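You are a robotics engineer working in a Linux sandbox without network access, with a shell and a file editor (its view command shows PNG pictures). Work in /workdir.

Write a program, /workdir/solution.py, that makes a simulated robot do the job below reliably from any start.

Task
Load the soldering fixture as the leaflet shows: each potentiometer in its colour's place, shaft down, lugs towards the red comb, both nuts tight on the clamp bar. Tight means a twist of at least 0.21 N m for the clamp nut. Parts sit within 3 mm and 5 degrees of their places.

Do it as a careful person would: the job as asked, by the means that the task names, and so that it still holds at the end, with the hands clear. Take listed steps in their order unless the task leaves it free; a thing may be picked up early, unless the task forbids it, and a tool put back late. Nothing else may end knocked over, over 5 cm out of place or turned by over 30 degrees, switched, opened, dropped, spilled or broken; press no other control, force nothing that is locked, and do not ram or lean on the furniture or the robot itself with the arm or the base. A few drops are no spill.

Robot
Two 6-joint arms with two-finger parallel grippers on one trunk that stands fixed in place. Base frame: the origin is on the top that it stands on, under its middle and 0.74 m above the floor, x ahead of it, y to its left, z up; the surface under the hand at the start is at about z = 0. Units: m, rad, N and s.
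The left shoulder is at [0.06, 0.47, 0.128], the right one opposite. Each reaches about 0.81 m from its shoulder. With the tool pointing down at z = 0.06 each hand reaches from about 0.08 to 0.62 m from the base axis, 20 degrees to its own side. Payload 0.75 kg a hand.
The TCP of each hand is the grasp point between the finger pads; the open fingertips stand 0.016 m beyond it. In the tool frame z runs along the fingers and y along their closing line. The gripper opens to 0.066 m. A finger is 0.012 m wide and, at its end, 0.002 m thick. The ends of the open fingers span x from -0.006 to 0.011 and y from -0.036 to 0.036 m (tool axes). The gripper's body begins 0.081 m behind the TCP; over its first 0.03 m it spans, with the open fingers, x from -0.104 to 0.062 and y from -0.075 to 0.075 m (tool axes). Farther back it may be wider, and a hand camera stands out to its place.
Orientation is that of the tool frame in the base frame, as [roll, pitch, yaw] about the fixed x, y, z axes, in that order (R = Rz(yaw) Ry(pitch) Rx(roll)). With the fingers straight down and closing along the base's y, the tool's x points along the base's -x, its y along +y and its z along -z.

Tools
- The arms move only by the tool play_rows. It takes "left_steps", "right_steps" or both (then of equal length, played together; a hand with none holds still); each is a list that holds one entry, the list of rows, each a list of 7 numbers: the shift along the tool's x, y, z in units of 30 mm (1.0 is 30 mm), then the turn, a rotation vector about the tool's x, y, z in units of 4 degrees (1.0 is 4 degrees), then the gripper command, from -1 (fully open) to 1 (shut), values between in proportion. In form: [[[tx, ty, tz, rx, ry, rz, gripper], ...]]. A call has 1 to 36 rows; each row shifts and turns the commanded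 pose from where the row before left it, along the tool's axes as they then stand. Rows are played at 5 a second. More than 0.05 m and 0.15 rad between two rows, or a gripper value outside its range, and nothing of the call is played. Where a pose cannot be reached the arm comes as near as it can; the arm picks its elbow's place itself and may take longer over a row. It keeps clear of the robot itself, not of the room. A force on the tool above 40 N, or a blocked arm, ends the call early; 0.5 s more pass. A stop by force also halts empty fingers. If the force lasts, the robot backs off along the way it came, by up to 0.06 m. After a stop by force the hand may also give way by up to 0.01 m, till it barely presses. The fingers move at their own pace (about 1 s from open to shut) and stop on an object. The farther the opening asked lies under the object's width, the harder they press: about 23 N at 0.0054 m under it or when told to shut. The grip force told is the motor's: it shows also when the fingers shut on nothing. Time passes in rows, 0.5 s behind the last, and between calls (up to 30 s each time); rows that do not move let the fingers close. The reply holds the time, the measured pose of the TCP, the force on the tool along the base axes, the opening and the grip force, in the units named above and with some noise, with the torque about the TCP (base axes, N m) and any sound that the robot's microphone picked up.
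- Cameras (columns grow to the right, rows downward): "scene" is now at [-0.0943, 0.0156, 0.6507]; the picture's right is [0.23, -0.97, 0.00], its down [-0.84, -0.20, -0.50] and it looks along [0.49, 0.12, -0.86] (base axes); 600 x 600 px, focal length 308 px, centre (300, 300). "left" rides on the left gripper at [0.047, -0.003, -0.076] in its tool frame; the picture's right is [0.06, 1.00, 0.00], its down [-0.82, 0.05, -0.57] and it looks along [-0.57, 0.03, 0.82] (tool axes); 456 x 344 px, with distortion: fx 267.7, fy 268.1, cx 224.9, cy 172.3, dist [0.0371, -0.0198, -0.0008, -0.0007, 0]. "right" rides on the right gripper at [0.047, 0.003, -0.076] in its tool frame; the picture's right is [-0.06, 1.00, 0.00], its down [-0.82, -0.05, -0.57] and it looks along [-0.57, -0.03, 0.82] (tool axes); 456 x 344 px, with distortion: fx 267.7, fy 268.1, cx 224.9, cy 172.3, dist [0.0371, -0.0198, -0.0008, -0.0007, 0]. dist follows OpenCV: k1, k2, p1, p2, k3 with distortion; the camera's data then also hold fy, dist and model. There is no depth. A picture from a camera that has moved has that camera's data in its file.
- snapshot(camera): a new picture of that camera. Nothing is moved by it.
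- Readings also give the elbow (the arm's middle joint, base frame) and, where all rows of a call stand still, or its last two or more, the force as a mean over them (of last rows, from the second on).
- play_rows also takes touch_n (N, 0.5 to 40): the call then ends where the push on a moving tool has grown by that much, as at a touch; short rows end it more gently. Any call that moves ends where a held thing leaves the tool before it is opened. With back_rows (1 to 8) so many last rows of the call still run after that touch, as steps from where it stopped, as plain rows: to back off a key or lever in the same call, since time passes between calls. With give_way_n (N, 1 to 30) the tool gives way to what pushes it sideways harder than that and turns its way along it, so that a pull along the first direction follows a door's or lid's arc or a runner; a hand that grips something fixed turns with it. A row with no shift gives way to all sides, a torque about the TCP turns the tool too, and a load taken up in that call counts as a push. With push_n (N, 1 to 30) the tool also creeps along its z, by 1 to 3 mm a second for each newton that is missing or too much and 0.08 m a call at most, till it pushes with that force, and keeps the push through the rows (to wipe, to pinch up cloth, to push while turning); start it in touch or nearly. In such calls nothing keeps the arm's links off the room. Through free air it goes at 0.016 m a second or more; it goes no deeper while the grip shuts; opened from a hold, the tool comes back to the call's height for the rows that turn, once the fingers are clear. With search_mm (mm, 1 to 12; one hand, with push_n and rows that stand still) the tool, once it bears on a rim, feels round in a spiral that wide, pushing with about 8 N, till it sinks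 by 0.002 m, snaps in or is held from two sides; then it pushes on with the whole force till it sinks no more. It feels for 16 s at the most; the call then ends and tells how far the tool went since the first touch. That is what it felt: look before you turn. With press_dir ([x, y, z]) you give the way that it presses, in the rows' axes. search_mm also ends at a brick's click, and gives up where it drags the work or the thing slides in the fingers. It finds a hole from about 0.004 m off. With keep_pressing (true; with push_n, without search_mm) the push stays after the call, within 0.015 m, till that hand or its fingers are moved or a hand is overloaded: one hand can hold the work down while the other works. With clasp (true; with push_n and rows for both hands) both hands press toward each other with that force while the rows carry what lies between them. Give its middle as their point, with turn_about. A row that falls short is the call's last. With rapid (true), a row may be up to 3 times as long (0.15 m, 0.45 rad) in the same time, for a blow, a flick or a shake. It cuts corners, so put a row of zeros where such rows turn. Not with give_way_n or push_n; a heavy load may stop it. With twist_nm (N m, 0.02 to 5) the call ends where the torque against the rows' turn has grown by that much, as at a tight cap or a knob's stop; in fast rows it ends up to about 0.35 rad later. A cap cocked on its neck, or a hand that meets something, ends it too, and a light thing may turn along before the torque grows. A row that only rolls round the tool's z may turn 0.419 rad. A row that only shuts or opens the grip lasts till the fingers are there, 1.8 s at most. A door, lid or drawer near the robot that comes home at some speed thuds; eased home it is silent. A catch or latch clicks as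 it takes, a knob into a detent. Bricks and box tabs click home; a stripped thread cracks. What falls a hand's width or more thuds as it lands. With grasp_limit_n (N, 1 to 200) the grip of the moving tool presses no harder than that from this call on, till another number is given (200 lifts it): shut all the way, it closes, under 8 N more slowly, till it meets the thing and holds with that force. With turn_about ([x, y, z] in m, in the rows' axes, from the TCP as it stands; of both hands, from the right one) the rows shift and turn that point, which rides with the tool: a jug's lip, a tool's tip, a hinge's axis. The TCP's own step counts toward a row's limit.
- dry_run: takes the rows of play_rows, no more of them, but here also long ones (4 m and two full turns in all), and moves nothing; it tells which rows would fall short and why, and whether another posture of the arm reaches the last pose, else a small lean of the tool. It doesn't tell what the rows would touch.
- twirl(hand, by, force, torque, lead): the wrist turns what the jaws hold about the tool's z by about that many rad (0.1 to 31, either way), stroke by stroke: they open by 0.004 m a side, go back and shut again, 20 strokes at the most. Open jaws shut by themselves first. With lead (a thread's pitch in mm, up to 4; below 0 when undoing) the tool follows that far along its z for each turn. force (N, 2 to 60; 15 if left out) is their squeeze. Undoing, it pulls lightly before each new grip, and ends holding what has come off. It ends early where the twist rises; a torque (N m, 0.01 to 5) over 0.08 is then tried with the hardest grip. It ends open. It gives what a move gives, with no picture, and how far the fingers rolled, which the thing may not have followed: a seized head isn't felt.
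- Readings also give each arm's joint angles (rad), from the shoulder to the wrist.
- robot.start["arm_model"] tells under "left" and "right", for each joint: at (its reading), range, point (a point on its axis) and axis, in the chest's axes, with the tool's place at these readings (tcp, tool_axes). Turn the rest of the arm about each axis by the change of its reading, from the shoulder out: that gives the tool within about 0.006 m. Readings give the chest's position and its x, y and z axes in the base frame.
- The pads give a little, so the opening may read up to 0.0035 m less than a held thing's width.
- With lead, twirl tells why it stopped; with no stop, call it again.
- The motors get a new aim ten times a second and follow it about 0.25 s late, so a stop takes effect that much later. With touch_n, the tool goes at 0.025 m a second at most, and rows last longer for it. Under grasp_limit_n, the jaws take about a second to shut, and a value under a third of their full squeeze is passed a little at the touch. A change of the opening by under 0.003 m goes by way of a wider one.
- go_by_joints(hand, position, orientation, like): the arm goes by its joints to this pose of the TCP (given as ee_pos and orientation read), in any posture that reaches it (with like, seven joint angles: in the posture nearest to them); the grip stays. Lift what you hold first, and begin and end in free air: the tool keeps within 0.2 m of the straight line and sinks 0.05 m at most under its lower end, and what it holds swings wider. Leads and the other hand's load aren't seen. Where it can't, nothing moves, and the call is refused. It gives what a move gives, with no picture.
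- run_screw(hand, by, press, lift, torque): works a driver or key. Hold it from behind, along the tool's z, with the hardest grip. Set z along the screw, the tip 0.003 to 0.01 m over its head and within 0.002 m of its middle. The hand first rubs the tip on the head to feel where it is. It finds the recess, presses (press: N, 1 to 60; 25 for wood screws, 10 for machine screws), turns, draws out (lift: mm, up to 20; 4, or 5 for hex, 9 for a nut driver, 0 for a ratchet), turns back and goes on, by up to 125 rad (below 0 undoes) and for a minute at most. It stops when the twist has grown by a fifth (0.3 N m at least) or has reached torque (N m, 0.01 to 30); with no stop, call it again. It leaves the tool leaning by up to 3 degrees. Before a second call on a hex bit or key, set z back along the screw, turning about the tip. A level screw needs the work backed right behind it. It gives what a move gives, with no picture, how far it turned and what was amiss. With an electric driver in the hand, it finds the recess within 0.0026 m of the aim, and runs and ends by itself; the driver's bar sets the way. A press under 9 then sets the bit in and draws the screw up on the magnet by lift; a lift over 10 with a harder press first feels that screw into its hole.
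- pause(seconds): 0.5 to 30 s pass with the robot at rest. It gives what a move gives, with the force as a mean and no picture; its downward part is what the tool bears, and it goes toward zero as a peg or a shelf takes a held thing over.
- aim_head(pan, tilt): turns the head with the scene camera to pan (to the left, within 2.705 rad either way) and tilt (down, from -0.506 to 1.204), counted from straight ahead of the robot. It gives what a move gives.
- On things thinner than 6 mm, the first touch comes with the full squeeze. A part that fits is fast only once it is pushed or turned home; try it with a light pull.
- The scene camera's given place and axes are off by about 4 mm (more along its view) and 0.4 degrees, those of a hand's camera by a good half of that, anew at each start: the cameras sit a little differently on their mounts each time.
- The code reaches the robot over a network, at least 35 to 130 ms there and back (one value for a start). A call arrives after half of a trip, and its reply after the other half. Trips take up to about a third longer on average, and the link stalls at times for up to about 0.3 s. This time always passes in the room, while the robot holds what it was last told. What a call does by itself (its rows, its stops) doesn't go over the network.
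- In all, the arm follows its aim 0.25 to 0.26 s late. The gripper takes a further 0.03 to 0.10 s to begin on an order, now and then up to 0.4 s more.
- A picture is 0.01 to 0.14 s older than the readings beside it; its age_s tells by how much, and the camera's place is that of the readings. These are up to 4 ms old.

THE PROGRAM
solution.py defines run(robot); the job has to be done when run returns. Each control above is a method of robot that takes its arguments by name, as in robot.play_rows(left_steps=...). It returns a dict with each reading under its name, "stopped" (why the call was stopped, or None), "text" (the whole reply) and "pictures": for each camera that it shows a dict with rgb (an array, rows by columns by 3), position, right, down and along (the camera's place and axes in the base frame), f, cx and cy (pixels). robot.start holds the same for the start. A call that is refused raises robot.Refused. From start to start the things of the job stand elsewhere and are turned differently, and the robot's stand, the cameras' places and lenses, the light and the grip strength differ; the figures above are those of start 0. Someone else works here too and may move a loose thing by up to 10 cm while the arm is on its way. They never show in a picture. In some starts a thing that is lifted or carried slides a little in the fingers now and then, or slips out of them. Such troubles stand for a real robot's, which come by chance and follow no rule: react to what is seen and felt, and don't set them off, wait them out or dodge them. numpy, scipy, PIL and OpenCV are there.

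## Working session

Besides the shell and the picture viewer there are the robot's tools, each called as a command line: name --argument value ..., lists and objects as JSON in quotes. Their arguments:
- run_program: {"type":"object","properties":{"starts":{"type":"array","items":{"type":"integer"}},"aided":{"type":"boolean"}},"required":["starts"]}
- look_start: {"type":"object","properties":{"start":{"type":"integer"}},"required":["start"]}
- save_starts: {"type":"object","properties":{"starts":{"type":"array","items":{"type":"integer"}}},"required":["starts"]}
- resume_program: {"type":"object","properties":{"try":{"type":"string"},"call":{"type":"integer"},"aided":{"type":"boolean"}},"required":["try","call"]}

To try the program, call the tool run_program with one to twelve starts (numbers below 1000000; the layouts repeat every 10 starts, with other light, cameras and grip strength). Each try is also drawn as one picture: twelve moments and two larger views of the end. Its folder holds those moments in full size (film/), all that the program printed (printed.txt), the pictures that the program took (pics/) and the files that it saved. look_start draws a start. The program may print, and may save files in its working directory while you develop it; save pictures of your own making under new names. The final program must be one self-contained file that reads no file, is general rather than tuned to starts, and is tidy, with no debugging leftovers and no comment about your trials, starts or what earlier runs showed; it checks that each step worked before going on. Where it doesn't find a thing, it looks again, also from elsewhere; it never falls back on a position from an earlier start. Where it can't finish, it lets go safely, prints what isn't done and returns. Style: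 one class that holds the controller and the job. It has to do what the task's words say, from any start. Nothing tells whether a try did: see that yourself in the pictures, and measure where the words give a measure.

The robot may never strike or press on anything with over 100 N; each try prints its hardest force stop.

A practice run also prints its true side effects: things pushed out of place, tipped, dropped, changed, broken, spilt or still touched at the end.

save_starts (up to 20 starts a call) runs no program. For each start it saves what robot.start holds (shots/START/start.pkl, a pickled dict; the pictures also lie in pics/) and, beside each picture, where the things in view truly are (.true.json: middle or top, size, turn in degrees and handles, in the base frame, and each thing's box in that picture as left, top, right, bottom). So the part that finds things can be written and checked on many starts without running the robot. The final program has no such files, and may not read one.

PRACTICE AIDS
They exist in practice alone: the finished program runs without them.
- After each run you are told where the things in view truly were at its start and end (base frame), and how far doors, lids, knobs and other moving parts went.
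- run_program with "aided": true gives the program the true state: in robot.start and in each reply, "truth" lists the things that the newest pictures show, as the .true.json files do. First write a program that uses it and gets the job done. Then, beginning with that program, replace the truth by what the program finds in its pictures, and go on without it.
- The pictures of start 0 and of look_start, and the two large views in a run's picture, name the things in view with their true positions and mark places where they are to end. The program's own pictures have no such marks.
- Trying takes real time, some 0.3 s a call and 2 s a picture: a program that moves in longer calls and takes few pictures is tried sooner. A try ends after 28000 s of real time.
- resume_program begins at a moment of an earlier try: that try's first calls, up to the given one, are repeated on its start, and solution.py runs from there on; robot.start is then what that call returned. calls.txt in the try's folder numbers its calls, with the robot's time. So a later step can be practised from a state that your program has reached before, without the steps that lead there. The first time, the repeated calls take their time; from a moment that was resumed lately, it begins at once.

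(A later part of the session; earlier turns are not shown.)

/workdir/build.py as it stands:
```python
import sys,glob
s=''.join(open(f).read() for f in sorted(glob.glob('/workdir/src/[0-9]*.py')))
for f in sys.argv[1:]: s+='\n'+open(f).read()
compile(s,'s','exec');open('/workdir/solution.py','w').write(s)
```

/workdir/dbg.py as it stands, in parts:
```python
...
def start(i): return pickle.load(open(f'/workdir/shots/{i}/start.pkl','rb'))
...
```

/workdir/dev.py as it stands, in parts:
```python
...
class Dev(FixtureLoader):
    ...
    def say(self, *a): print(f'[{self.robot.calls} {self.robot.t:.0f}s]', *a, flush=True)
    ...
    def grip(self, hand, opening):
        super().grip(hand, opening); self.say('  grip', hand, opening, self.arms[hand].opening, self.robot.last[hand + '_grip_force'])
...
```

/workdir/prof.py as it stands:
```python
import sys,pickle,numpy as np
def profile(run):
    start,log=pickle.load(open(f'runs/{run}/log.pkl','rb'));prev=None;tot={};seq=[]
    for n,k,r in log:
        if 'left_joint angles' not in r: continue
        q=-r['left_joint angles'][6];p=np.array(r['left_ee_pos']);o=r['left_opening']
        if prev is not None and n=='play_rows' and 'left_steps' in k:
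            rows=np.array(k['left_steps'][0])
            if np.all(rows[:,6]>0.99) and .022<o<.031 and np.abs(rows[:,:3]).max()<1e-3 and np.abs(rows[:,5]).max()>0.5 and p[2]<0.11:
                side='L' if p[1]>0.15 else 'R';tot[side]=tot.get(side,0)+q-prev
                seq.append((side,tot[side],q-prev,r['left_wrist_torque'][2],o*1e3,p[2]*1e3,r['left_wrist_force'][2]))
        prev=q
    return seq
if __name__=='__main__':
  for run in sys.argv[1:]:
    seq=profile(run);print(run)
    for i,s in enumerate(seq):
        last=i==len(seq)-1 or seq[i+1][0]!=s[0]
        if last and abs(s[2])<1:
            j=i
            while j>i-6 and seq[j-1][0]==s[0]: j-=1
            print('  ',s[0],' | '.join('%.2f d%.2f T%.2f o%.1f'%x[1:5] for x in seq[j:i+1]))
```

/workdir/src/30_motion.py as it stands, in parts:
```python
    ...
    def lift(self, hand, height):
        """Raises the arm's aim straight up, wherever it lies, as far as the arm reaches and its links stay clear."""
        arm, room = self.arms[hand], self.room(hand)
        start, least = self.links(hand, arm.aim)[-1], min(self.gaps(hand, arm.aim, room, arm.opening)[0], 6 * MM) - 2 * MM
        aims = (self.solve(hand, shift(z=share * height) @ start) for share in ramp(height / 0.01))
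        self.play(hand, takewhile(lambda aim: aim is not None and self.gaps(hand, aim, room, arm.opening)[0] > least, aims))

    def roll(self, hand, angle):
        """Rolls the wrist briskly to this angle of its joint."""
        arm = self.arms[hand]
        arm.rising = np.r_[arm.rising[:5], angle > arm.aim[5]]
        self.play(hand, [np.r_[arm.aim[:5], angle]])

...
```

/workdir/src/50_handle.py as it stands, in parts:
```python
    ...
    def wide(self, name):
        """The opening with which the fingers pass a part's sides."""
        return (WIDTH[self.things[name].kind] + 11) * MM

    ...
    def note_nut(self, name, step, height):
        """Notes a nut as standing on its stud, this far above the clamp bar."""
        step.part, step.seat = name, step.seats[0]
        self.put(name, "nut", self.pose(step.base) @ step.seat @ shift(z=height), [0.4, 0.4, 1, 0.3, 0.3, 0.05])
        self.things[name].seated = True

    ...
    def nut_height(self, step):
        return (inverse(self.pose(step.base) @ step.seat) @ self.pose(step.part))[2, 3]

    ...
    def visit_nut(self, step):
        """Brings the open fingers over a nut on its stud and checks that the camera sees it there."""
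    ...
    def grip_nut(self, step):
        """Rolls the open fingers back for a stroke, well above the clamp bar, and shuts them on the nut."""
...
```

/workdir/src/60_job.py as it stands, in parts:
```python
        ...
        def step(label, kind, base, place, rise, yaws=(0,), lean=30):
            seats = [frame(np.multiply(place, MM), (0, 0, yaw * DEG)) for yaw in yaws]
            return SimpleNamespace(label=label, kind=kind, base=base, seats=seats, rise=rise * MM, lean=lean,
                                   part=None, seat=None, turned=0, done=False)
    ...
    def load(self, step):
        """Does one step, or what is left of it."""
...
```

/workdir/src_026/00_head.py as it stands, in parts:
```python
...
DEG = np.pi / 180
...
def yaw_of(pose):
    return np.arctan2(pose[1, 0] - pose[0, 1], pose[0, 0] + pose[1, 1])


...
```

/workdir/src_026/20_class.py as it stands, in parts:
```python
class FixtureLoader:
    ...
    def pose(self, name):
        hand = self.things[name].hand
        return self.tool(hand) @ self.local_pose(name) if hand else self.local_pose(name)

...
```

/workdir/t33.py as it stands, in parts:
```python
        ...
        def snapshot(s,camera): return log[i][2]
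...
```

```bash
cd /workdir && cat src/10_shapes.py; for s in 31 32 33 34 35 36 37 39 40; do echo $s; grep -h "plan clamp\|release clamp" runs/026_start$s/printed.txt | cut -c1-200; done
```

```text
def box(x, y, z, bevel=0.0):
    """Corner points of a box given by its three spans, its edges rounded by `bevel`."""
    corners = np.array([(a, b, c) for a in x for b in y for c in z], float)
    if not bevel:
        return corners
    outward = np.sign(corners - corners.mean(axis=0))
    arcs = unit(np.array([(a, b, c) for a in (0, 1) for b in (0, 1) for c in (0, 1)][1:], float))
    return (corners[:, None] + bevel * outward[:, None] * (arcs - 1)).reshape(-1, 3)


def cylinder(x, y, z, diameter):
    angles = np.arange(24) * np.pi / 12
    return np.array([(x + diameter / 2 * np.cos(a), y + diameter / 2 * np.sin(a), h) for a in angles for h in z])


def disc(x, y, z, diameter):
    return cylinder(x, y, (z - 0.01, z + 0.01), diameter)


def bulk(boxes, spacing=4):
    """A body for clearance checks: its boxes (given as low and high corner in mm) and points along their edges."""
    boxes = np.array(boxes, float)
    cloud = [np.roll((value, a, b), axis) for low, high in boxes for axis in range(3)
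             for value in np.linspace(low[axis], high[axis], int((high - low)[axis] / spacing) + 2)
             for a in (low[axis - 2], high[axis - 2]) for b in (low[axis - 1], high[axis - 1])]
    return SimpleNamespace(boxes=boxes * MM, cloud=np.unique(cloud, axis=0) * MM)


def shape(solids, marks=(), unseen=(), above=-np.inf, spacing=4):
    """A part's bulk with samples of its edges. Solids and marks are (points in mm, tone) and convex."""
    samples, tones, owners = [], [], []
    for index, (points, tone) in enumerate([*solids, *marks]):
        hull = ConvexHull(points)
        normals = hull.equations[:, :3]
        for face, (corners, neighbours) in enumerate(zip(hull.simplices, hull.neighbors)):
            for opposite, other in enumerate(neighbours):
                a, b = points[np.delete(corners, opposite)] * MM
                if other > face and normals[face] @ normals[other] < 0.9999 and max(a[2], b[2]) > above:
                    count = int(np.ceil(np.linalg.norm(b - a) / MM))
                    samples += [(a + (b - a) * (k + 0.5) / count, (b - a) / count, normals[face], normals[other])
                                for k in range(count)]
                    tones += [tone] * count
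                    owners += [index if index < len(solids) else -1] * count
    model = bulk([(p.min(axis=0), p.max(axis=0)) for p in [points for points, _ in solids] + list(unseen)], spacing)
    model.at, model.along, model.face_a, model.face_b = np.array(samples).transpose(1, 0, 2)
    model.tone, model.owner, model.rank = np.array(tones), np.array(owners), np.arange(len(tones)) * 0.618034 % 1
    return model


def part_shapes():
    posts = [x + s * 8.8 for x in PLACES_X for s in ENDS]
    shapes = {
        "plate": shape([(box((-160, 160), (-87.5, 36.5), (0, PLATE_TOP)), "dark")],
                       unseen=[cylinder(s * STUD_X, 0, (PLATE_TOP, STUD_TOP), 6) for s in ENDS]
                       + [cylinder(s * PIN_X, PIN_Y, (PLATE_TOP, PIN_TOP), 6) for s in ENDS]
                       + [box((-182, 182), (-37.5, -13.5), (0, 6))]),
        "nest": shape([], [(disc(x, 0, NEST_TOP, 7.2), "dark") for x in PLACES_X[:-1]]
                      + [(disc(s * STUD_X, 0, NEST_TOP, 6.4), "dark") for s in ENDS]
                      + [(box((x - 1.5, x + 1.5), (-13.5, -9.5), (NEST_TOP, 25)), "dark") for x in posts],
                      unseen=[box((-153, 153), (-14, 14), (0, NEST_TOP))]),
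        "comb": shape([(box((-133, 133), (-7, 7), (0, 22)), "red")]
                      + [(box((x - 12.5, x + 12.5), (-7, 7), (20, 28), 1), "red") for x in PLACES_X[1:] - 15.5],
                      [(disc(s * PIN_X, 0, 22, 6.6), "dark") for s in ENDS], spacing=6),
        "clamp": shape([(box((-153, 153), (-7, 7), (0, CLAMP_TOP)), "orange")],
                       [(disc(s * STUD_X, 0, CLAMP_TOP, 6.7), "dark") for s in ENDS]),
        "nut": shape([(cylinder(0, 0, (3.5, 15), 29.4), "dark")], [(disc(0, 0, 15, 6.4), "dark")],
                     unseen=[cylinder(0, 0, (0, 3.5), 16)]),
        "rack": shape([(box((-52, 52), (-100, 100), (0, 24)), "wood")]),
        "leaflet": shape([(box((-213, 213), (0, 3), (0, 302)), "pale")], spacing=12),
    }
    for colour in COLOURS:
        shapes[colour] = shape([(box((-8, 8), (-8, 8), (SHAFT, POT_TOP), 1.5), colour)],
                               [(disc(0, 0, POT_TOP, 10), "not " + colour)],
                               unseen=[cylinder(0, 0, (0, SHAFT), 6), box((-6.5, 6.5), (-20, -8), (20, 21.5))])
    for s in ENDS:
        corners = [(2.6 + x * (5.2 + 0.2 * up), s * y, 16 - up)
                   for x in ENDS for up in (0, 36) for y in (0.04 * up, 0.5 + 0.44 * up)]
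        shapes[f"finger{s}"] = shape([(np.array(corners), "dark")], above=0)
    return shapes


@lru_cache
def gripper_bulk(opening):
    """The fingers, rails, camera, bracket and wrist in the tool frame, for an opening in mm."""
    steps = (0, 4, 9, 14, 21, 30, 41, 54, 70, 97)
    fingers = [np.sort([(-2.8 - 0.2 * up, s * opening / 2, 16 - up),
                        (8 + 0.2 * up, s * (opening / 2 + min(1.5 + 0.43 * up, 34)), 16 - start)], axis=0)
               for s in ENDS for start, up in zip(steps, steps[1:])]
    return bulk(fingers + [((-32, -75, -108), (32, 75, -79)), ((25, -28, -115), (65, 28, -62)),
                           ((-106, -32, -170), (0, 32, -79)), ((-45, -45, -240), (45, 45, -105))], 400)


@lru_cache
def grasps(kind):
    """Ways to hold a part: the tool's pose in the part's frame, the point pinched, the width there, and a cost."""
    leans = (0, 10, -10, 20, -20, 30, -30, 40, -40)
    ways, holds = product((0, 180), leans), [(11 if kind == "clamp" else 13, 9, 0)]
    if kind == "nut":
        ways, holds = product(range(0, 360, 30), leans), [(12, 9, 0)]
    if kind in COLOURS:
        ways = [*product(range(0, 360, 90), (*range(-170, 190, 10), -45, 45)), *product(range(45, 360, 90), leans)]
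        holds = [(27.5, 11.5, 0), (28, 14, 1), (24, 14, 1.2)]
    found = []
    for (heading, lean), (height, depth, cost) in product(ways, holds):
        over_lugs, cornerwise = kind in COLOURS and heading % 180 != 90, kind in COLOURS and heading % 90 > 0
        height += 2.5 * over_lugs * np.sin(lean * DEG) ** 2
        pinch = tool_down((0, 0, height * MM), heading * DEG, lean * DEG)
        pose = pinch @ shift(0 if kind == "nut" else -2.6 * MM, 0, -depth * MM)
        if over_lugs:
            if apply(pose, box((-2.8, 8), (0, 0), (-20, 16)) * MM)[:, 2].min() < 22.5 * MM:
                continue
            cost += 0.7 + 4 * cornerwise
        found.append(SimpleNamespace(pose=pose, pinch=pinch, cornerwise=cornerwise, cost=cost))
    return found


def pot_rests():
    """The turns in which a potentiometer stays on a level surface; in the last it barely does."""
    return [spin(y=s * np.pi / 2) for s in ENDS] + [spin(x=tilt * DEG) for tilt in (0, 50, -90, 180, 130)]


def pot_surface():
    """Points on a potentiometer with their normals, areas and looks: body, disc, lug board, shaft or lug."""
    grid = np.arange(-7, 8, 2)
    patches = []
    for s, a, b in product(ENDS, grid, grid):
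        patches.append(((a, b, 26 + 6 * s), (0, 0, s), 4, 0 if np.hypot(a, b) > 4 + s else 2 - s))
        if abs(b) < 6:
            patches += [((8 * s, a, 26 + b), (s, 0, 0), 4, 0), ((a, 8 * s, 26 + b), (0, s, 0), 4, 0)]
    for s, x, y in product(ENDS, (-5, -2.5, 0, 2.5, 5), (-9.1, -10.7, -12.5, -14.5, -16.3, -19.5)):
        on_board = y > -13 and (x % 5 or y != -10.7)
        if on_board or x % 5 == 0:
            patches.append(((x, y, 20.7 + 0.7 * s), (0, 0, s), 5, 2 if on_board else 4))
    for angle, z in product(np.arange(8) * np.pi / 4, range(1, SHAFT, 2)):
        patches.append(((3 * np.cos(angle), 3 * np.sin(angle), z), (np.cos(angle), np.sin(angle), 0), 4.7, 3))
    points, normals, areas, looks = map(np.array, zip(*patches))
    return SimpleNamespace(points=points * MM - BODY, normals=normals, areas=areas * MM ** 2, looks=looks)


def tone_of(rgb, tone):
    """A value that is about one higher on a surface of this tone than beside it."""
    red, green, blue = rgb[..., 0], rgb[..., 1], rgb[..., 2]
    if tone.startswith("not "):
        return -tone_of(rgb, tone[4:])
    if tone == "blue":
        return 2 * (blue - red) / (blue + red + 20)
    if tone == "green":
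        return 3.5 * (2 * green - red - blue) / (2 * green + red + blue + 40)
    if tone == "red":
        return 2 * (red - green) / (red + green + 20)
    if tone == "orange":
        return 1.8 * (red - blue) / (red + blue + 20)
    if tone == "wood":
        return 3 * (red - blue) / (red + blue + 20)
    if tone == "pale":
        return np.log(red + 8)
    return -1.6 * np.log((red + green + blue) / 3 + 8)


def crossings(starts, ends, boxes):
    """Where each line, counted from 0 at its start to 1 at its end, enters each box."""
    step = (ends - starts)[:, None]
    step = np.where(np.abs(step) < 1e-9, 1e-9, step)
    low, high = (boxes[:, 0] - starts) / step, (boxes[:, 1] - starts) / step
    enter, leave = np.minimum(low, high).max(axis=2), np.maximum(low, high).min(axis=2)
    return np.where((enter < leave) & (leave > 0), enter, np.inf)


def least_distance(points, boxes):
    """Between points and boxes that are given along matching axes; below zero inside."""
    outside = np.maximum(boxes[..., 0, :] - points, points - boxes[..., 1, :])
    deepest = outside.max(axis=-1)
    return np.where(deepest > 0, np.linalg.norm(np.maximum(outside, 0), axis=-1), deepest)


def merged(bodies):
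    """Many (pose, bulk) as one cloud and one list of boxes, for `distance`."""
    return SimpleNamespace(cloud=np.vstack([apply(pose, body.cloud) for pose, body in bodies]),
                           to_local=np.array([inverse(pose)[:3] for pose, body in bodies for _ in body.boxes]),
                           boxes=np.vstack([body.boxes for _, body in bodies]))


def distance(pose, body, others, limit=0.03):
    """The gap between a bulk at a pose and merged bodies, up to a limit."""
    low, high = body.boxes[:, 0].min(axis=0), body.boxes[:, 1].max(axis=0)
    points = apply(inverse(pose), others.cloud)
    points = points[np.all((points > low - limit) & (points < high + limit), axis=1)]
    centre = others.to_local @ pose @ np.r_[(low + high) / 2, 1]
    near = least_distance(centre, others.boxes) < np.linalg.norm(high - low) / 2 + limit
    relative = others.to_local[near] @ pose
    own = body.cloud @ relative[:, :, :3].transpose(0, 2, 1) + relative[:, None, :, 3]
    return min(least_distance(points[:, None], body.boxes).min(initial=limit),
               least_distance(own, others.boxes[near, None]).min(initial=limit))

31
[397 635s] plan clamp 258.48 -103.32 -0.03 0.03 -0.03 0.18 right grasp -2.60 0.00 20.00 -180.00 0.00 0.00 spot 182.00 2.00 0.00 0.00 0.00 -60.00 1.0
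[412 669s] plan clamp 231.42 -199.63 -0.00 0.00 0.00 -19.18 right grasp 2.60 0.00 20.00 0.00 180.00 0.00 spot 194.00 -22.00 0.00 0.00 0.00 130.00 0.9
[428 696s] release clamp 0.00 0.00 -0.49 -0.06 -0.04 0.14
[430 698s] plan clamp 194.35 -21.83 0.00 0.00 0.00 130.00 left grasp -2.60 0.00 20.00 -180.00 0.00 0.00 seat 0.2
[460 746s] release clamp -0.67 -0.20 -0.64 -0.30 -0.03 0.05
32
[425 803s] plan clamp 343.10 -184.27 0.02 -0.02 -0.13 -5.13 right grasp -2.60 0.00 20.00 -180.00 0.00 0.00 spot 146.00 -10.00 0.00 0.00 0.00 -60.00 1.2
[442 836s] release clamp 0.00 0.00 -0.60 -0.00 0.22 0.22
[444 839s] plan clamp 145.78 -10.12 0.00 0.00 0.00 -60.00 left grasp 2.60 0.00 20.00 0.00 180.00 0.00 seat 0.3
[487 900s] release clamp 0.22 -0.52 -0.57 -0.07 0.02 0.17
33
[400 695s] plan clamp 125.77 -172.09 0.02 0.02 -0.07 -3.28 right grasp 2.60 0.00 20.00 0.00 180.00 0.00 spot 134.00 -10.00 0.00 0.00 0.00 80.00 1.0
[415 723s] release clamp 0.00 0.00 0.49 0.23 -0.03 -0.30
[417 726s] plan clamp 135.26 -9.74 0.00 0.00 0.00 80.00 left grasp -2.60 0.00 20.00 -180.00 0.00 0.00 seat 0.2
[461 790s] release clamp -0.39 0.20 -0.55 -0.01 -0.11 -0.07
34
[494 876s] plan clamp 271.86 -67.36 0.00 -0.01 -0.01 2.45 left grasp -4.12 0.00 19.41 179.32 -0.00 15.69 seat 0.3
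[557 966s] release clamp -0.35 0.55 -0.28 -0.25 0.12 0.12
35
[488 864s] plan clamp 335.08 -143.44 0.00 0.00 -0.00 0.23 right grasp 2.60 0.00 20.00 0.00 180.00 0.00 spot 158.00 2.00 0.00 0.00 0.00 130.00 1.0
[505 893s] release clamp 0.00 0.00 -1.07 -0.05 0.08 0.04
[507 896s] plan clamp 157.54 1.20 0.00 0.00 0.00 130.00 left grasp -2.60 0.00 20.00 -180.00 0.00 0.00 seat 0.3
[563 971s] release clamp -0.54 0.17 -0.93 -0.04 0.01 0.05
36
[470 858s] plan clamp 324.15 -146.55 0.01 -0.00 0.01 2.26 right grasp 2.60 0.00 20.00 0.00 180.00 0.00 spot 170.00 -34.00 0.00 0.00 0.00 120.00 0.9
[487 885s] release clamp 0.00 0.00 -0.61 -0.05 -0.18 0.07
[489 888s] plan clamp 170.95 -34.04 0.00 0.00 0.00 120.00 left grasp -2.60 0.00 20.00 -180.00 0.00 0.00 seat 0.3
[521 938s] release clamp -0.97 -0.33 0.10 0.06 -0.11 0.02
37
[368 642s] plan clamp 367.37 -112.82 0.01 0.00 -0.02 -1.69 right grasp 2.60 0.00 20.00 0.00 180.00 0.00 spot 182.00 -10.00 0.00 0.00 0.00 120.00 0.9
[386 673s] release clamp 0.00 0.00 -0.52 0.17 -0.13 -0.09
[388 676s] plan clamp 181.04 -9.76 0.00 0.00 0.00 120.00 left grasp -2.60 0.00 20.00 -180.00 0.00 0.00 seat 0.3
[420 725s] release clamp -0.87 0.32 -0.21 0.06 0.01 0.06
39
[368 679s] plan clamp 241.96 -182.20 -0.00 0.00 0.00 -8.01 right grasp 2.60 0.00 20.00 0.00 180.00 0.00 spot 158.00 -10.00 0.00 0.00 0.00 70.00 1.4
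[383 705s] release clamp 0.00 0.00 0.31 -0.16 0.01 0.11
[385 708s] plan clamp 157.45 -9.39 0.00 0.00 0.00 70.00 left grasp -2.60 0.00 20.00 -180.00 0.00 0.00 seat 0.3
[428 773s] release clamp 0.75 -0.07 -0.62 0.31 -0.10 -0.20
40
[360 623s] plan clamp 233.26 -197.84 0.06 0.01 -0.06 13.30 right grasp -2.60 0.00 20.00 -180.00 0.00 0.00 spot 134.00 -10.00 0.00 0.00 0.00 -60.00 0.8
[379 660s] release clamp 0.00 0.00 -0.11 0.15 0.34 0.02
[381 663s] plan clamp 134.74 -9.05 0.00 0.00 0.00 -60.00 left grasp 2.60 0.00 20.00 0.00 180.00 0.00 seat 0.3
[410 710s] release clamp 0.59 0.17 0.54 0.11 0.12 0.13
```

```bash
cd /workdir && for i in 0 1 2 3 4 5 6 7 8 9; do python - <<EOF
import json,glob
for f in glob.glob('/workdir/shots/$i/pics/*scene*.true.json')[:1]:
    d=json.load(open(f)); d=d if isinstance(d,list) else d.get('things',d)
    print($i,[(t['name'][:14],t.get('centre'),t.get('size')) for t in d if 'clamp' not in t['name'] and 'potent' not in t['name'] and 'brass' not in t['name']])
    if $i in(0,1): print([t for t in d if 'potent' in t['name']][:2], [t for t in d if 'clamp' in t['name']])
EOF
done; grep -n "fixture\|plate" start0/pics/000_scene*.json | head
```

```text
0 [('nest bar', [0.205, -0.105, 0.013], [0.306, 0.028, 0.025]), ('lead comb', [0.294, -0.278, 0.014], [0.266, 0.014, 0.028]), ('thumb nut', [0.403, -0.468, 0.008], [0.025, 0.025, 0.015]), ('thumb nut', [0.338, -0.468, 0.008], [0.025, 0.025, 0.015]), ('spacer', [0.273, -0.468, 0.017], [0.014, 0.014, 0.034])]
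[{'name': 'green potentiometer', 'centre': [0.141, 0.342, 0.016], 'size': [0.016, 0.028, 0.032], 'yaw': 21.0, 'tilt': 0, 'foot_top_z': [0.0, 0.032], 'box': [176, 320, 190, 330]}, {'name': 'green potentiometer', 'centre': [0.395, 0.313, 0.016], 'size': [0.016, 0.028, 0.032], 'yaw': 61.0, 'tilt': 0, 'foot_top_z': [0.0, 0.032], 'box': [227, 239, 239, 251]}] [{'name': 'clamp bar', 'centre': [0.225, -0.197, 0.007], 'size': [0.306, 0.014, 0.014], 'yaw': 13.0, 'tilt': 0, 'foot_top_z': [0.0, 0.014], 'box': [409, 286, 444, 418]}, {'name': 'clamp nut', 'centre': [0.138, 0.082, 0.008], 'size': [0.03, 0.03, 0.015], 'yaw': 68.0, 'tilt': 0, 'foot_top_z': [0.0, 0.015], 'box': [288, 346, 301, 361]}, {'name': 'clamp nut', 'centre': [0.377, 0.122, 0.008], 'size': [0.03, 0.03, 0.015], 'yaw': 94.0, 'tilt': 0, 'foot_top_z': [0.0, 0.015], 'box': [296, 259, 308, 271]}]
1 [('nest bar', [0.224, -0.045, 0.013], [0.306, 0.028, 0.025]), ('lead comb', [0.315, -0.159, 0.014], [0.266, 0.014, 0.028]), ('thumb nut', [0.403, -0.418, 0.008], [0.025, 0.025, 0.015]), ('thumb nut', [0.338, -0.418, 0.008], [0.025, 0.025, 0.015]), ('spacer', [0.273, -0.418, 0.017], [0.014, 0.014, 0.034])]
[{'name': 'green potentiometer', 'centre': [0.193, 0.241, 0.016], 'size': [0.016, 0.028, 0.032], 'yaw': -79.0, 'tilt': 0, 'foot_top_z': [0.0, 0.032], 'box': [262, 319, 269, 329]}, {'name': 'green potentiometer', 'centre': [0.412, 0.235, 0.016], 'size': [0.016, 0.028, 0.032], 'yaw': -93.0, 'tilt': 0, 'foot_top_z': [0.0, 0.032], 'box': [292, 266, 299, 275]}] [{'name': 'clamp bar', 'centre': [0.252, -0.11, 0.007], 'size': [0.306, 0.014, 0.014], 'yaw': 0.0, 'tilt': 0, 'foot_top_z': [0.0, 0.014], 'box': [376, 305, 400, 407]}, {'name': 'clamp nut', 'centre': [0.375, 0.018, 0.008], 'size': [0.03, 0.03, 0.015], 'yaw': -26.0, 'tilt':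 0, 'foot_top_z': [0.0, 0.015], 'box': [350, 297, 360, 307]}, {'name': 'clamp nut', 'centre': [0.364, 0.128, 0.008], 'size': [0.03, 0.03, 0.015], 'yaw': 135.0, 'tilt': 0, 'foot_top_z': [0.0, 0.015], 'box': [316, 289, 325, 299]}]
2 [('nest bar', [0.404, -0.125, 0.013], [0.306, 0.028, 0.025]), ('lead comb', [0.34, -0.265, 0.014], [0.266, 0.014, 0.028]), ('thumb nut', [0.403, -0.468, 0.008], [0.025, 0.025, 0.015]), ('thumb nut', [0.338, -0.468, 0.008], [0.025, 0.025, 0.015]), ('spacer', [0.273, -0.468, 0.017], [0.014, 0.014, 0.034])]
3 [('nest bar', [0.194, -0.091, 0.013], [0.306, 0.028, 0.025]), ('lead comb', [0.291, -0.245, 0.014], [0.266, 0.014, 0.028]), ('thumb nut', [0.403, -0.468, 0.008], [0.025, 0.025, 0.015]), ('thumb nut', [0.338, -0.468, 0.008], [0.025, 0.025, 0.015]), ('spacer', [0.273, -0.468, 0.017], [0.014, 0.014, 0.034])]
4 [('nest bar', [0.339, -0.12, 0.013], [0.306, 0.028, 0.025]), ('lead comb', [0.306, -0.244, 0.014], [0.266, 0.014, 0.028]), ('thumb nut', [0.388, -0.468, 0.008], [0.025, 0.025, 0.015]), ('spacer', [0.323, -0.468, 0.017], [0.014, 0.014, 0.034]), ('thumb nut', [0.453, -0.468, 0.008], [0.025, 0.025, 0.015])]
5 [('nest bar', [0.321, -0.101, 0.013], [0.306, 0.028, 0.025]), ('lead comb', [0.36, -0.234, 0.014], [0.266, 0.014, 0.028]), ('fixture leafle', [0.626, 0.146, 0.133], [0.42, 0.193, 0.265]), ('dimmer board', [0.358, -0.365, 0.029], [0.25, 0.092, 0.029])]
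6 [('nest bar', [0.308, -0.072, 0.013], [0.306, 0.028, 0.025]), ('lead comb', [0.287, -0.215, 0.014], [0.266, 0.014, 0.028]), ('fixture leafle', [0.598, 0.134, 0.133], [0.42, 0.193, 0.265]), ('dimmer board', [0.358, -0.365, 0.029], [0.25, 0.092, 0.029])]
7 [('nest bar', [0.306, -0.049, 0.013], [0.306, 0.028, 0.025]), ('lead comb', [0.367, -0.156, 0.014], [0.266, 0.014, 0.028]), ('thumb nut', [0.388, -0.418, 0.008], [0.025, 0.025, 0.015]), ('spacer', [0.323, -0.418, 0.017], [0.014, 0.014, 0.034]), ('thumb nut', [0.453, -0.418, 0.008], [0.025, 0.025, 0.015])]
8 [('nest bar', [0.263, -0.116, 0.013], [0.306, 0.028, 0.025]), ('lead comb', [0.341, -0.227, 0.014], [0.266, 0.014, 0.028]), ('thumb nut', [0.403, -0.468, 0.008], [0.025, 0.025, 0.015]), ('thumb nut', [0.338, -0.468, 0.008], [0.025, 0.025, 0.015]), ('spacer', [0.273, -0.468, 0.017], [0.014, 0.014, 0.034])]
9 [('nest bar', [0.259, -0.085, 0.013], [0.306, 0.028, 0.025]), ('lead comb', [0.285, -0.262, 0.014], [0.266, 0.014, 0.028]), ('thumb nut', [0.388, -0.468, 0.008], [0.025, 0.025, 0.015]), ('spacer', [0.323, -0.468, 0.017], [0.014, 0.014, 0.034]), ('thumb nut', [0.453, -0.468, 0.008], [0.025, 0.025, 0.015])]
```

```bash
cd /workdir && cat > t35.py <<'EOF'
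from cpl import *
import glob,re,pickle,numpy as np
for s in range(31,41):
    cps=sorted(int(re.findall(r'cp_(\d+)',f)[0]) for f in glob.glob(f'runs/026_start{s}/cp_*.pkl'))
    L=load(f'026_start{s}',cps[-1])
    print(s,(L.pose('plate')[:3,3]*1e3).round(1),[(n[:3],round(L.pose(n)[2,3]*1e3,1)) for n in L.things if L.things[n].seated])
EOF
cat cpl.py; python t35.py
```

```text
import pickle,sys,glob,numpy as np
from types import SimpleNamespace
src=''.join(open(f).read() for f in sorted(glob.glob('/workdir/src/[0-9]*.py')))
open('/workdir/built.py','w').write(src)
exec(compile(src,'/workdir/built.py','exec'))
np.set_printoptions(precision=2,suppress=True,linewidth=200)
def mm(T):
    t=twist_of(T);return ' '.join(f'{v:.1f}' for v in np.r_[t[:3]*1e3,t[3:]/DEG])
def load(run,cp):
    start,calls,d=pickle.load(open(glob.glob(f'/workdir/runs/{run}/cp_{cp}.pkl')[0],'rb'))
    L=FixtureLoader(SimpleNamespace(start=start));d.pop("tries",0);d.__setitem__("setbacks",[]) if isinstance(d["setbacks"],int) else 0;L.__dict__.update(d);return L
31 [306.1 187.4   0. ] [('cla', np.float64(45.9)), ('com', np.float64(11.6)), ('nes', np.float64(12.2)), ('gre', np.float64(14.2)), ('gre', np.float64(13.9)), ('gre', np.float64(14.4)), ('gre', np.float64(14.4)), ('blu', np.float64(13.8)), ('blu', np.float64(14.2)), ('blu', np.float64(13.8)), ('blu', np.float64(14.0)), ('nut', np.float64(60.4)), ('nut', np.float64(59.9))]
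32 [293.1 128.5  -0. ] [('cla', np.float64(45.6)), ('com', np.float64(11.3)), ('nes', np.float64(12.0)), ('gre', np.float64(13.8)), ('gre', np.float64(14.4)), ('gre', np.float64(14.5)), ('blu', np.float64(13.7)), ('blu', np.float64(13.7)), ('blu', np.float64(13.8)), ('blu', np.float64(13.7)), ('nut', np.float64(60.2)), ('nut', np.float64(59.8)), ('gre', np.float64(13.7))]
33 [294.3 133.7   0. ] [('cla', np.float64(46.1)), ('com', np.float64(11.4)), ('nes', np.float64(12.1)), ('gre', np.float64(13.9)), ('gre', np.float64(14.1)), ('gre', np.float64(14.3)), ('gre', np.float64(14.5)), ('blu', np.float64(14.1)), ('blu', np.float64(14.1)), ('blu', np.float64(13.8)), ('blu', np.float64(14.2)), ('nut', np.float64(59.9)), ('nut', np.float64(60.3))]
34 [348.2 129.4   0. ] [('cla', np.float64(46.0)), ('com', np.float64(11.5)), ('nes', np.float64(12.1)), ('gre', np.float64(14.0)), ('gre', np.float64(14.2)), ('gre', np.float64(14.6)), ('gre', np.float64(14.2)), ('blu', np.float64(14.1)), ('blu', np.float64(14.5)), ('blu', np.float64(14.1)), ('nut', np.float64(60.1)), ('nut', np.float64(60.1)), ('blu', np.float64(14.0))]
35 [354.3 133.7   0. ] [('cla', np.float64(45.7)), ('com', np.float64(11.7)), ('nes', np.float64(12.1)), ('gre', np.float64(14.3)), ('gre', np.float64(14.4)), ('blu', np.float64(14.1)), ('blu', np.float64(13.9)), ('blu', np.float64(14.2)), ('nut', np.float64(60.1)), ('gre', np.float64(14.2)), ('gre', np.float64(14.0)), ('blu', np.float64(14.1)), ('nut', np.float64(60.1))]
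36 [350.3 124.    0. ] [('cla', np.float64(45.8)), ('com', np.float64(11.4)), ('nes', np.float64(12.2)), ('gre', np.float64(14.6)), ('gre', np.float64(14.2)), ('gre', np.float64(14.1)), ('blu', np.float64(14.1)), ('blu', np.float64(14.0)), ('blu', np.float64(14.3)), ('nut', np.float64(60.3)), ('gre', np.float64(14.4)), ('blu', np.float64(14.2)), ('nut', np.float64(60.1))]
37 [356.5 182.   -0. ] [('cla', np.float64(46.0)), ('com', np.float64(11.5)), ('nes', np.float64(12.0)), ('gre', np.float64(14.4)), ('gre', np.float64(14.0)), ('gre', np.float64(13.9)), ('gre', np.float64(14.3)), ('blu', np.float64(14.0)), ('blu', np.float64(14.1)), ('blu', np.float64(14.0)), ('blu', np.float64(13.9)), ('nut', np.float64(59.9)), ('nut', np.float64(60.2))]
38 [290.1 133.6   0. ] [('com', np.float64(11.2)), ('nes', np.float64(12.1)), ('gre', np.float64(14.2)), ('gre', np.float64(14.4)), ('gre', np.float64(14.5)), ('blu', np.float64(14.4)), ('blu', np.float64(14.3)), ('blu', np.float64(14.0)), ('blu', np.float64(14.2))]
39 [346.5 127.7   0. ] [('cla', np.float64(46.1)), ('com', np.float64(11.6)), ('nes', np.float64(12.2)), ('gre', np.float64(14.1)), ('gre', np.float64(14.7)), ('gre', np.float64(14.4)), ('gre', np.float64(14.2)), ('blu', np.float64(14.2)), ('blu', np.float64(14.3)), ('blu', np.float64(14.0)), ('blu', np.float64(14.4)), ('nut', np.float64(60.2)), ('nut', np.float64(60.1))]
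40 [304.6 130.    0. ] [('cla', np.float64(45.9)), ('com', np.float64(11.7)), ('nes', np.float64(12.2)), ('gre', np.float64(14.0)), ('gre', np.float64(14.0)), ('gre', np.float64(14.0)), ('gre', np.float64(14.1)), ('blu', np.float64(14.1)), ('blu', np.float64(14.0)), ('blu', np.float64(14.2)), ('blu', np.float64(14.2)), ('nut', np.float64(60.3)), ('nut', np.float64(60.1))]
```

```bash
cd /workdir && cat > t35.py <<'EOF'
from cpl import *
import glob,re,pickle,numpy as np
for run in sorted(glob.glob('runs/02[56]_start*'),key=lambda r:(r[-1],r)):
    cps=sorted(int(re.findall(r'cp_(\d+)',f)[0]) for f in glob.glob(f'{run}/cp_*.pkl'))
    try: L=load(run[5:],cps[-1])
    except Exception as e: print(run,e);continue
    if not L.things.get('clamp') or not L.things['clamp'].seated: continue
    txt=open(run+'/printed.txt').read()
    print(run,round(yaw_of(L.pose('clamp'))/DEG),round(yaw_of(L.pose('comb'))/DEG),[m for m in re.findall(r'plan nut \d+ (\S+ \S+)',txt)], re.findall(r'plan clamp \S+ \S+ \S+ \S+ \S+ (\S+)',txt))
EOF
python t35.py
```

```text
runs/025_start30 90 90 ['379.43 126.29', '447.88 190.32', '139.63 85.53'] ['13.16', '-70.00']
runs/026_start40 90 90 ['383.46 122.61', '144.02 80.64'] ['13.30', '-60.00']
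runs/026_start31 -90 -90 ['371.42 134.87', '382.58 24.47'] ['0.18', '-19.18', '130.00']
runs/025_start22 -90 -90 ['395.15 18.68', '327.30 -67.55', '134.32 50.35'] ['-5.08', '80.00']
runs/026_start32 90 -90 ['389.72 17.52', '321.63 -68.53', '133.83 -69.83'] ['-5.13', '-60.00']
runs/026_start33 -90 90 ['415.81 293.35', '393.77 -51.77', '133.80 -57.60'] ['-3.28', '80.00']
runs/025_start24 -90 -90 ['424.84 98.38', '171.56 201.06'] ['2.45']
runs/026_start34 -90 -90 ['422.97 95.99', '111.10 158.04'] ['2.45']
runs/025_start25 -90 -90 ['463.31 64.81', '160.46 132.62'] ['0.32', '100.00']
runs/026_start35 -90 -90 ['174.12 132.53', '476.70 64.85'] ['0.23', '130.00']
runs/025_start26 -90 -90 ['435.00 95.05', '200.52 162.37'] ['1.98', '120.00']
runs/026_start36 -90 -90 ['434.88 87.56', '199.96 153.84'] ['2.26', '120.00']
runs/026_start37 -90 -90 ['157.99 173.13', '371.75 -222.39', '194.04 -21.70'] ['-1.69', '120.00']
runs/025_start28 -90 -90 ['157.72 0.10', '154.56 296.17', '410.50 240.79'] ['4.38', '100.00']
runs/025_start29 -90 90 ['476.09 113.83', '457.94 332.15'] ['-8.02', '80.00']
runs/026_start39 -90 -90 ['470.09 101.22', '453.30 319.83'] ['-8.01', '70.00']
```

```bash
cd /workdir && cat > prof3.py <<'EOF'
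from prof import *
for run in sys.argv[1:]:
    seq=profile(run)
    for side in 'LR':
        print(run,side,' | '.join('%.2f T%.2f o%.1f z%.1f F%.0f'%x[2:7] for x in seq if x[0]==side and abs(x[2])>1))
EOF
python prof3.py 025_start24 026_start34 026_start36 025_start26 026_start31 026_start35 026_start40; grep -h "^\[6[0-9][0-9]\|^\[5[89]" runs/026_start31/printed.txt | grep -v glide | cut -c1-220 | head -30
```

```text
025_start24 L 4.65 T0.05 o27.7 z85.9 F9 | 4.98 T0.00 o26.9 z85.8 F-0 | 4.97 T0.01 o28.8 z84.2 F-1 | 4.98 T-0.03 o27.9 z83.4 F-0 | 4.98 T0.07 o26.9 z82.9 F-0 | 4.97 T0.00 o27.7 z82.0 F-2
025_start24 R 5.08 T0.04 o26.9 z85.4 F4 | 4.97 T0.03 o26.9 z85.2 F10 | 4.98 T0.03 o28.8 z83.6 F4 | 4.97 T0.04 o27.3 z80.7 F2 | 4.96 T0.05 o26.9 z78.3 F-0 | 4.95 T0.04 o27.3 z82.1 F6
026_start34 L 4.67 T0.07 o26.9 z87.4 F13 | 4.98 T0.03 o28.2 z84.0 F4 | 4.96 T0.04 o28.8 z84.9 F2 | 4.96 T0.02 o26.9 z83.6 F3 | 4.96 T0.04 o26.9 z82.4 F4 | 4.96 T0.06 o28.8 z82.1 F2
026_start34 R 5.09 T0.00 o26.9 z87.6 F5 | 4.99 T0.00 o28.5 z86.4 F1 | 4.96 T0.04 o28.8 z83.9 F11 | 4.96 T0.02 o26.9 z84.1 F3 | 4.96 T0.07 o26.9 z83.8 F0 | 4.98 T0.02 o28.5 z82.2 F8
026_start36 L 4.67 T0.00 o28.5 z87.4 F5 | 4.97 T0.02 o26.9 z86.6 F1 | 4.97 T0.01 o28.9 z85.5 F2 | 4.99 T0.02 o27.7 z85.0 F1 | 4.97 T0.01 o26.9 z83.9 F5 | 4.97 T0.01 o28.9 z82.5 F5
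026_start36 R 5.13 T-0.02 o28.9 z85.5 F1 | 4.98 T0.04 o26.9 z84.2 F1 | 4.97 T0.02 o26.9 z84.2 F-7 | 4.97 T0.03 o28.9 z84.5 F-2 | 4.99 T0.02 o28.1 z83.4 F-4 | 4.98 T0.05 o26.9 z82.3 F-0
025_start26 L 4.66 T0.04 o28.5 z88.4 F12 | 4.99 T0.03 o26.8 z84.0 F0 | 4.96 T0.02 o28.1 z84.4 F-0 | 4.98 T0.06 o28.7 z83.0 F1 | 4.98 T0.08 o26.8 z83.9 F-6 | 4.96 T0.03 o27.9 z81.4 F-1
025_start26 R 5.12 T0.08 o27.2 z85.2 F-10 | 4.97 T0.02 o28.9 z85.6 F-1 | 4.97 T0.05 o27.2 z81.7 F-1 | 4.98 T0.01 o27.0 z81.5 F1 | 4.98 T0.08 o28.7 z80.0 F-1 | 4.98 T0.01 o27.7 z80.6 F-1
026_start31 L 4.68 T0.05 o29.1 z86.0 F9 | 4.97 T0.01 o27.2 z86.2 F3 | 4.97 T0.05 o27.2 z85.1 F2 | 4.96 T0.06 o28.8 z83.9 F4 | 4.96 T0.04 o28.5 z82.2 F8 | 4.96 T0.07 o26.9 z82.8 F3
026_start31 R 5.20 T0.04 o26.9 z85.7 F9 | 4.96 T0.04 o28.8 z83.7 F0 | 4.97 T0.03 o28.8 z82.0 F7 | 4.97 T0.02 o26.9 z81.9 F5 | 4.97 T0.01 o28.8 z78.0 F2 | 4.97 T-0.01 o28.8 z78.6 F7
026_start35 L 4.66 T0.04 o27.4 z88.6 F5 | 4.97 T0.05 o27.2 z87.5 F-0 | 4.97 T-0.01 o28.8 z87.5 F2 | 4.97 T0.02 o27.7 z87.6 F0 | 4.97 T0.01 o26.9 z86.9 F4 | 4.97 T-0.01 o28.8 z85.6 F1
026_start35 R 5.11 T0.04 o26.9 z89.5 F-6 | 4.97 T0.03 o26.9 z89.8 F-1 | 4.97 T0.05 o28.8 z88.4 F-8 | 4.97 T0.06 o27.7 z88.9 F-9 | 4.99 T0.04 o26.9 z88.1 F-1 | 4.98 T0.01 o28.6 z85.9 F1
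026_start40 L 4.75 T0.02 o28.7 z84.7 F9 | 4.96 T0.05 o28.1 z85.3 F-1 | 4.95 T0.08 o26.8 z84.9 F2 | 4.96 T0.01 o28.6 z83.5 F4 | 4.96 T-0.01 o28.2 z85.1 F-3 | 4.96 T0.03 o26.8 z82.5 F-10
026_start40 R 5.17 T0.05 o26.7 z86.4 F5 | 4.99 T0.05 o28.5 z84.9 F2 | 4.96 T0.04 o28.5 z83.4 F0 | 4.97 T0.03 o26.7 z83.8 F4 | 4.97 T0.00 o28.4 z83.1 F0 | 4.98 T0.02 o28.6 z80.7 F0
[58 113s]   grip right 0.066 0.0659 0.1
[580 948s]   grip left 0 0.0288 23.3
[582 952s]   grip left 0.0404 0.0406 0.0
[583 954s] CHECKPOINT advance 13 583
[583 954s]   route left 0.018000000000000002 2 [305.05  45.27 109.94] [-1.08  0.52  1.22  0.03  1.41  0.42] 0.1
[585 959s]   fit 150 ['left'] {'plate': 1.0, 'clamp': 0.89, 'comb': 0.76, 'nest': 0.23, 'blue 5': 0.0, 'nut 10': 0.91} dl 0.01 0.27 -0.20 0.01 0.04 -0.04
[588 965s]  settled 0.38 -0.22 -0.82 0.06 0.16 -0.00
[589 966s]   grip left 0 0.0269 23.1
[611 983s] STROKE False 0.03/26.9 0.05/26.9 0.09/26.9 0.01/26.9 0.04/26.9 0.06/26.9 0.04/26.9 0.01/26.9 0.02/26.9 0.04/26.9 0.04/26.9 0.03/26.9 0.04/26.9 0.03/26.9 0.03/26.9 0.05/26.9 0.02/26.9 0.05/26.9 0.05/26.9 0.04/2
[612 984s]   grip left 0.0404 0.04 0.0
[619 994s]  settled 0.58 -0.26 -0.61 0.12 -0.38 0.03
[620 995s]   grip left 0 0.0269 23.0
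[642 1013s] STROKE True 0.03/26.9 0.02/26.9 0.05/26.9 0.06/26.9 0.06/26.9 0.02/26.9 0.01/26.9 0.03/26.9 -0.01/26.9 0.05/26.9 0.03/26.9 0.01/26.9 0.03/26.9 0.04/26.9 0.05/26.9 0.08/26.9 0.05/26.9 0.10/26.9 0.22/26.9 0.27/
[643 1015s]   grip left 0.0404 0.04 0.0
[644 1016s] CHECKPOINT advance 14 644
[644 1016s]   route left 0.018000000000000002 2 [305.9  329.27 110.41] [-0.57 -0.17  2.17  0.02  1.15  0.93] 0.1
[646 1021s]   fit 151 ['left'] {'plate': 0.73, 'clamp': 0.92, 'comb': 0.94, 'nest': 0.85, 'green 1': 0.0, 'green 2': 0.0, 'green 3': 0.35, 'green 4': 0.0, 'blue 5': 0.0, 'blue 6': 0.0, 'blue 7': 0.0, 'blue 8': 0.0, 'nut 
[650 1028s]  settled -0.27 0.18 -0.33 -0.02 0.08 -0.04
[651 1029s]   grip left 0 0.0288 23.0
[673 1047s] STROKE False 0.12/28.8 0.16/28.8 0.14/28.8 0.15/28.5 0.16/28.5 0.15/28.5 0.12/26.9 0.16/26.9 0.17/26.9 0.19/26.9 0.22/26.9 0.19/26.9 0.18/26.9 0.22/26.9 0.23/26.9 0.25/26.9 0.25/26.9 0.30/26.9 0.28/26.9 0.31/
[674 1049s]   grip left 0.0404 0.04 0.2
[678 1056s]  settled -0.13 0.01 -0.76 0.09 0.32 -0.37
[679 1057s]   grip left 0 0.0275 23.4
[689 1065s] STROKE True 0.31/26.9 0.32/26.9 0.36/26.9 0.36/26.9 0.36/26.9 0.39/26.9 0.36/26.9 0.39/26.9 0.36/26.9 0.44/26.9
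[690 1066s]   grip left 0.0404 0.041 0.1
[691 1068s] CHECKPOINT advance 15 691
[691 1068s]   route left 0.018000000000000002 2 [305.06  45.29 108.92] [-1.08  0.52  1.22  0.03  1.4   0.42] 0.1
[693 1071s]   fit 152 ['left'] {'plate': 1.0, 'clamp': 1.0, 'comb': 0.9, 'nest': 0.0, 'blue 5': 0.0, 'nut 10': 0.9} dl 0.05 -0.27 0.01 -0.25 0.04 -0.08
[697 1077s]  settled -0.20 0.33 -0.47 0.33 0.01 0.23
[698 1078s]   grip left 0 0.0269 22.6
```

```bash
cd /workdir && grep -h "CHECKPOINT advance 1[0-3]" runs/026_start35/printed.txt runs/026_start31/printed.txt runs/026_start40/printed.txt; cat > nutx.py <<'EOF'
def RESUME(robot):
    t=robot.start['t']
    return '/workdir/runs/026_start31/cp_%d.pkl'%(583 if t>900 else 406)
def truth(L,tag):
    r=L.robot.snapshot(camera='scene');r2=L.robot.snapshot(camera='left')
    L.say('TRUTH',tag,sorted({(t['name'][6:],tuple(t['centre']),t['yaw'],t.get('tilt'),tuple(t['foot_top_z'])) for t in r.get('truth',[])+r2.get('truth',[]) if 'clamp' in t['name']}))
def fine(L,step,strokes,limit):
    arm=L.arms['left']
    for _ in range(strokes):
        L.grip_nut(step);seen=[];stop=False
        for angle in np.arange(arm.aim[5]+0.22,2.5,0.22):
            L.roll('left',angle);seen.append('%.2f/%.1f'%(arm.twist,arm.opening*1e3))
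            if arm.twist>limit: stop=True;break
        L.say('FINE',step.label,' '.join(seen));L.grip('left',L.wide(step.part));truth(L,'stroke')
        L.note_nut(step.part,step,max(L.nut_height(step)-0.0008,0 if 'clamp' in L.things and L.things['clamp'].seated else -.01))
        if stop: break
    L.lift('left',.028)
def experiment(L):
    left,right=[s for s in L.todo if s.kind=='nut']
    if L.things['clamp'].seated:
        truth(L,'begin')
        L.visit_nut(left);fine(L,left,4,.42)
        L.visit_nut(right);fine(L,right,4,.55)
        L.visit_nut(left);fine(L,left,1,.42)
    else:
        L.load(right);truth(L,'run down');L.visit_nut(right);fine(L,right,8,.42)
EOF
python build.py dev.py nutx.py
```

```text
[481 851s] CHECKPOINT advance 10 481
[566 974s] CHECKPOINT advance 11 566
[624 1082s] CHECKPOINT advance 12 624
[692 1198s] CHECKPOINT advance 13 692
[390 626s] CHECKPOINT advance 10 390
[406 660s] CHECKPOINT advance 10 406
[463 749s] CHECKPOINT advance 11 463
[520 849s] CHECKPOINT advance 12 520
[583 954s] CHECKPOINT advance 13 583
[353 613s] CHECKPOINT advance 10 353
[413 714s] CHECKPOINT advance 11 413
[475 824s] CHECKPOINT advance 12 475
[534 928s] CHECKPOINT advance 13 534
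```

resume_program --try "026_start31" --call 583 --aided true

```text
start 31: the program ran to its end; ended at 1101 s after 151 calls; force stops 0; side effects: none; picture: runs/029_start31/film.png
truly, at the start (base frame, m): nest bar middle [0.224, -0.045, 0.013], turned 4.0 degrees; clamp bar middle [0.252, -0.11, 0.007], turned 0.0 degrees; lead comb middle [0.315, -0.159, 0.014], turned -4.0 degrees; green potentiometer middle [0.193, 0.241, 0.016], turned -79.0 degrees; green potentiometer middle [0.412, 0.235, 0.016], turned -93.0 degrees; blue potentiometer middle [0.292, 0.531, 0.016], turned 51.0 degrees; green potentiometer middle [0.197, 0.316, 0.016], turned 99.0 degrees; blue potentiometer middle [0.348, 0.576, 0.016], turned -82.0 degrees; blue potentiometer middle [0.154, 0.377, 0.016], turned 43.0 degrees; green potentiometer middle [0.199, 0.165, 0.016], turned -40.0 degrees; blue potentiometer middle [0.377, 0.332, 0.016], turned -28.0 degrees; clamp nut middle [0.375, 0.018, 0.008], turned -26.0 degrees; clamp nut middle [0.364, 0.128, 0.008], turned 135.0 degrees; thumb nut middle [0.403, -0.418, 0.008], turned 90.0 degrees; thumb nut middle [0.338, -0.418, 0.008], turned 90.0 degrees; potentiometer rack middle [0.288, 0.455, 0.012], turned -90.0 degrees
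truly, at the end (base frame, m): nest bar middle [0.299, 0.18, 0.025], turned -90.0 degrees; clamp bar middle [0.297, 0.18, 0.053], turned -90.0 degrees; lead comb middle [0.233, 0.18, 0.026], turned -90.0 degrees; green potentiometer middle [0.292, 0.288, 0.03], turned -91.0 degrees; clamp nut middle [0.298, 0.038, 0.067], turned 169.0 degrees; clamp nut middle [0.298, 0.322, 0.067], turned 77.0 degrees; potentiometer rack middle [0.288, 0.455, 0.012], turned -90.0 degrees; spacer middle [0.273, -0.418, 0.017], turned 90.0 degrees; thumb nut middle [0.338, -0.418, 0.008], turned 90.0 degrees; dimmer board middle [0.308, -0.315, 0.029], turned 0.0 degrees; thumb nut middle [0.403, -0.418, 0.008], turned 90.0 degrees; spacer middle [0.208, -0.418, 0.017], turned 90.0 degrees; fixture leaflet middle [0.571, 0.189, 0.133], turned -87.0 degrees; dimmer panel middle [0.398, -0.61, 0.024], turned -90.0 degrees; dimmer case middle [0.243, -0.61, 0.032], turned -90.0 degrees; eyelet box middle [0.558, -0.323, 0.028], turned -94.0 degrees
```

resume_program --try "026_start31" --call 406 --aided true

```text
start 31: the program ran to its end; ended at 827 s after 131 calls; force stops 0; side effects: none; picture: runs/030_start31/film.png
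truly, at the start (base frame, m): nest bar middle [0.224, -0.045, 0.013], turned 4.0 degrees; clamp bar middle [0.252, -0.11, 0.007], turned 0.0 degrees; lead comb middle [0.315, -0.159, 0.014], turned -4.0 degrees; green potentiometer middle [0.193, 0.241, 0.016], turned -79.0 degrees; green potentiometer middle [0.412, 0.235, 0.016], turned -93.0 degrees; blue potentiometer middle [0.292, 0.531, 0.016], turned 51.0 degrees; green potentiometer middle [0.197, 0.316, 0.016], turned 99.0 degrees; blue potentiometer middle [0.348, 0.576, 0.016], turned -82.0 degrees; blue potentiometer middle [0.154, 0.377, 0.016], turned 43.0 degrees; green potentiometer middle [0.199, 0.165, 0.016], turned -40.0 degrees; blue potentiometer middle [0.377, 0.332, 0.016], turned -28.0 degrees; clamp nut middle [0.375, 0.018, 0.008], turned -26.0 degrees; clamp nut middle [0.364, 0.128, 0.008], turned 135.0 degrees; thumb nut middle [0.403, -0.418, 0.008], turned 90.0 degrees; thumb nut middle [0.338, -0.418, 0.008], turned 90.0 degrees; potentiometer rack middle [0.288, 0.455, 0.012], turned -90.0 degrees
truly, at the end (base frame, m): nest bar middle [0.299, 0.18, 0.025], turned -90.0 degrees; clamp bar middle [0.225, -0.207, 0.007], turned -19.0 degrees; lead comb middle [0.233, 0.18, 0.026], turned -90.0 degrees; green potentiometer middle [0.293, 0.257, 0.03], turned -90.0 degrees; green potentiometer middle [0.293, 0.195, 0.03], turned -90.0 degrees; blue potentiometer middle [0.292, 0.134, 0.03], turned -90.0 degrees; green potentiometer middle [0.292, 0.102, 0.03], turned -90.0 degrees; blue potentiometer middle [0.293, 0.071, 0.03], turned -90.0 degrees; blue potentiometer middle [0.293, 0.164, 0.03], turned -90.0 degrees; green potentiometer middle [0.292, 0.288, 0.03], turned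 -91.0 degrees; blue potentiometer middle [0.293, 0.226, 0.03], turned -90.0 degrees; clamp nut middle [0.375, 0.018, 0.008], turned -26.0 degrees; clamp nut middle [0.298, 0.038, 0.067], turned -136.0 degrees; spacer middle [0.273, -0.418, 0.017], turned 90.0 degrees; thumb nut middle [0.338, -0.418, 0.008], turned 90.0 degrees; dimmer board middle [0.308, -0.315, 0.029], turned 0.0 degrees
```

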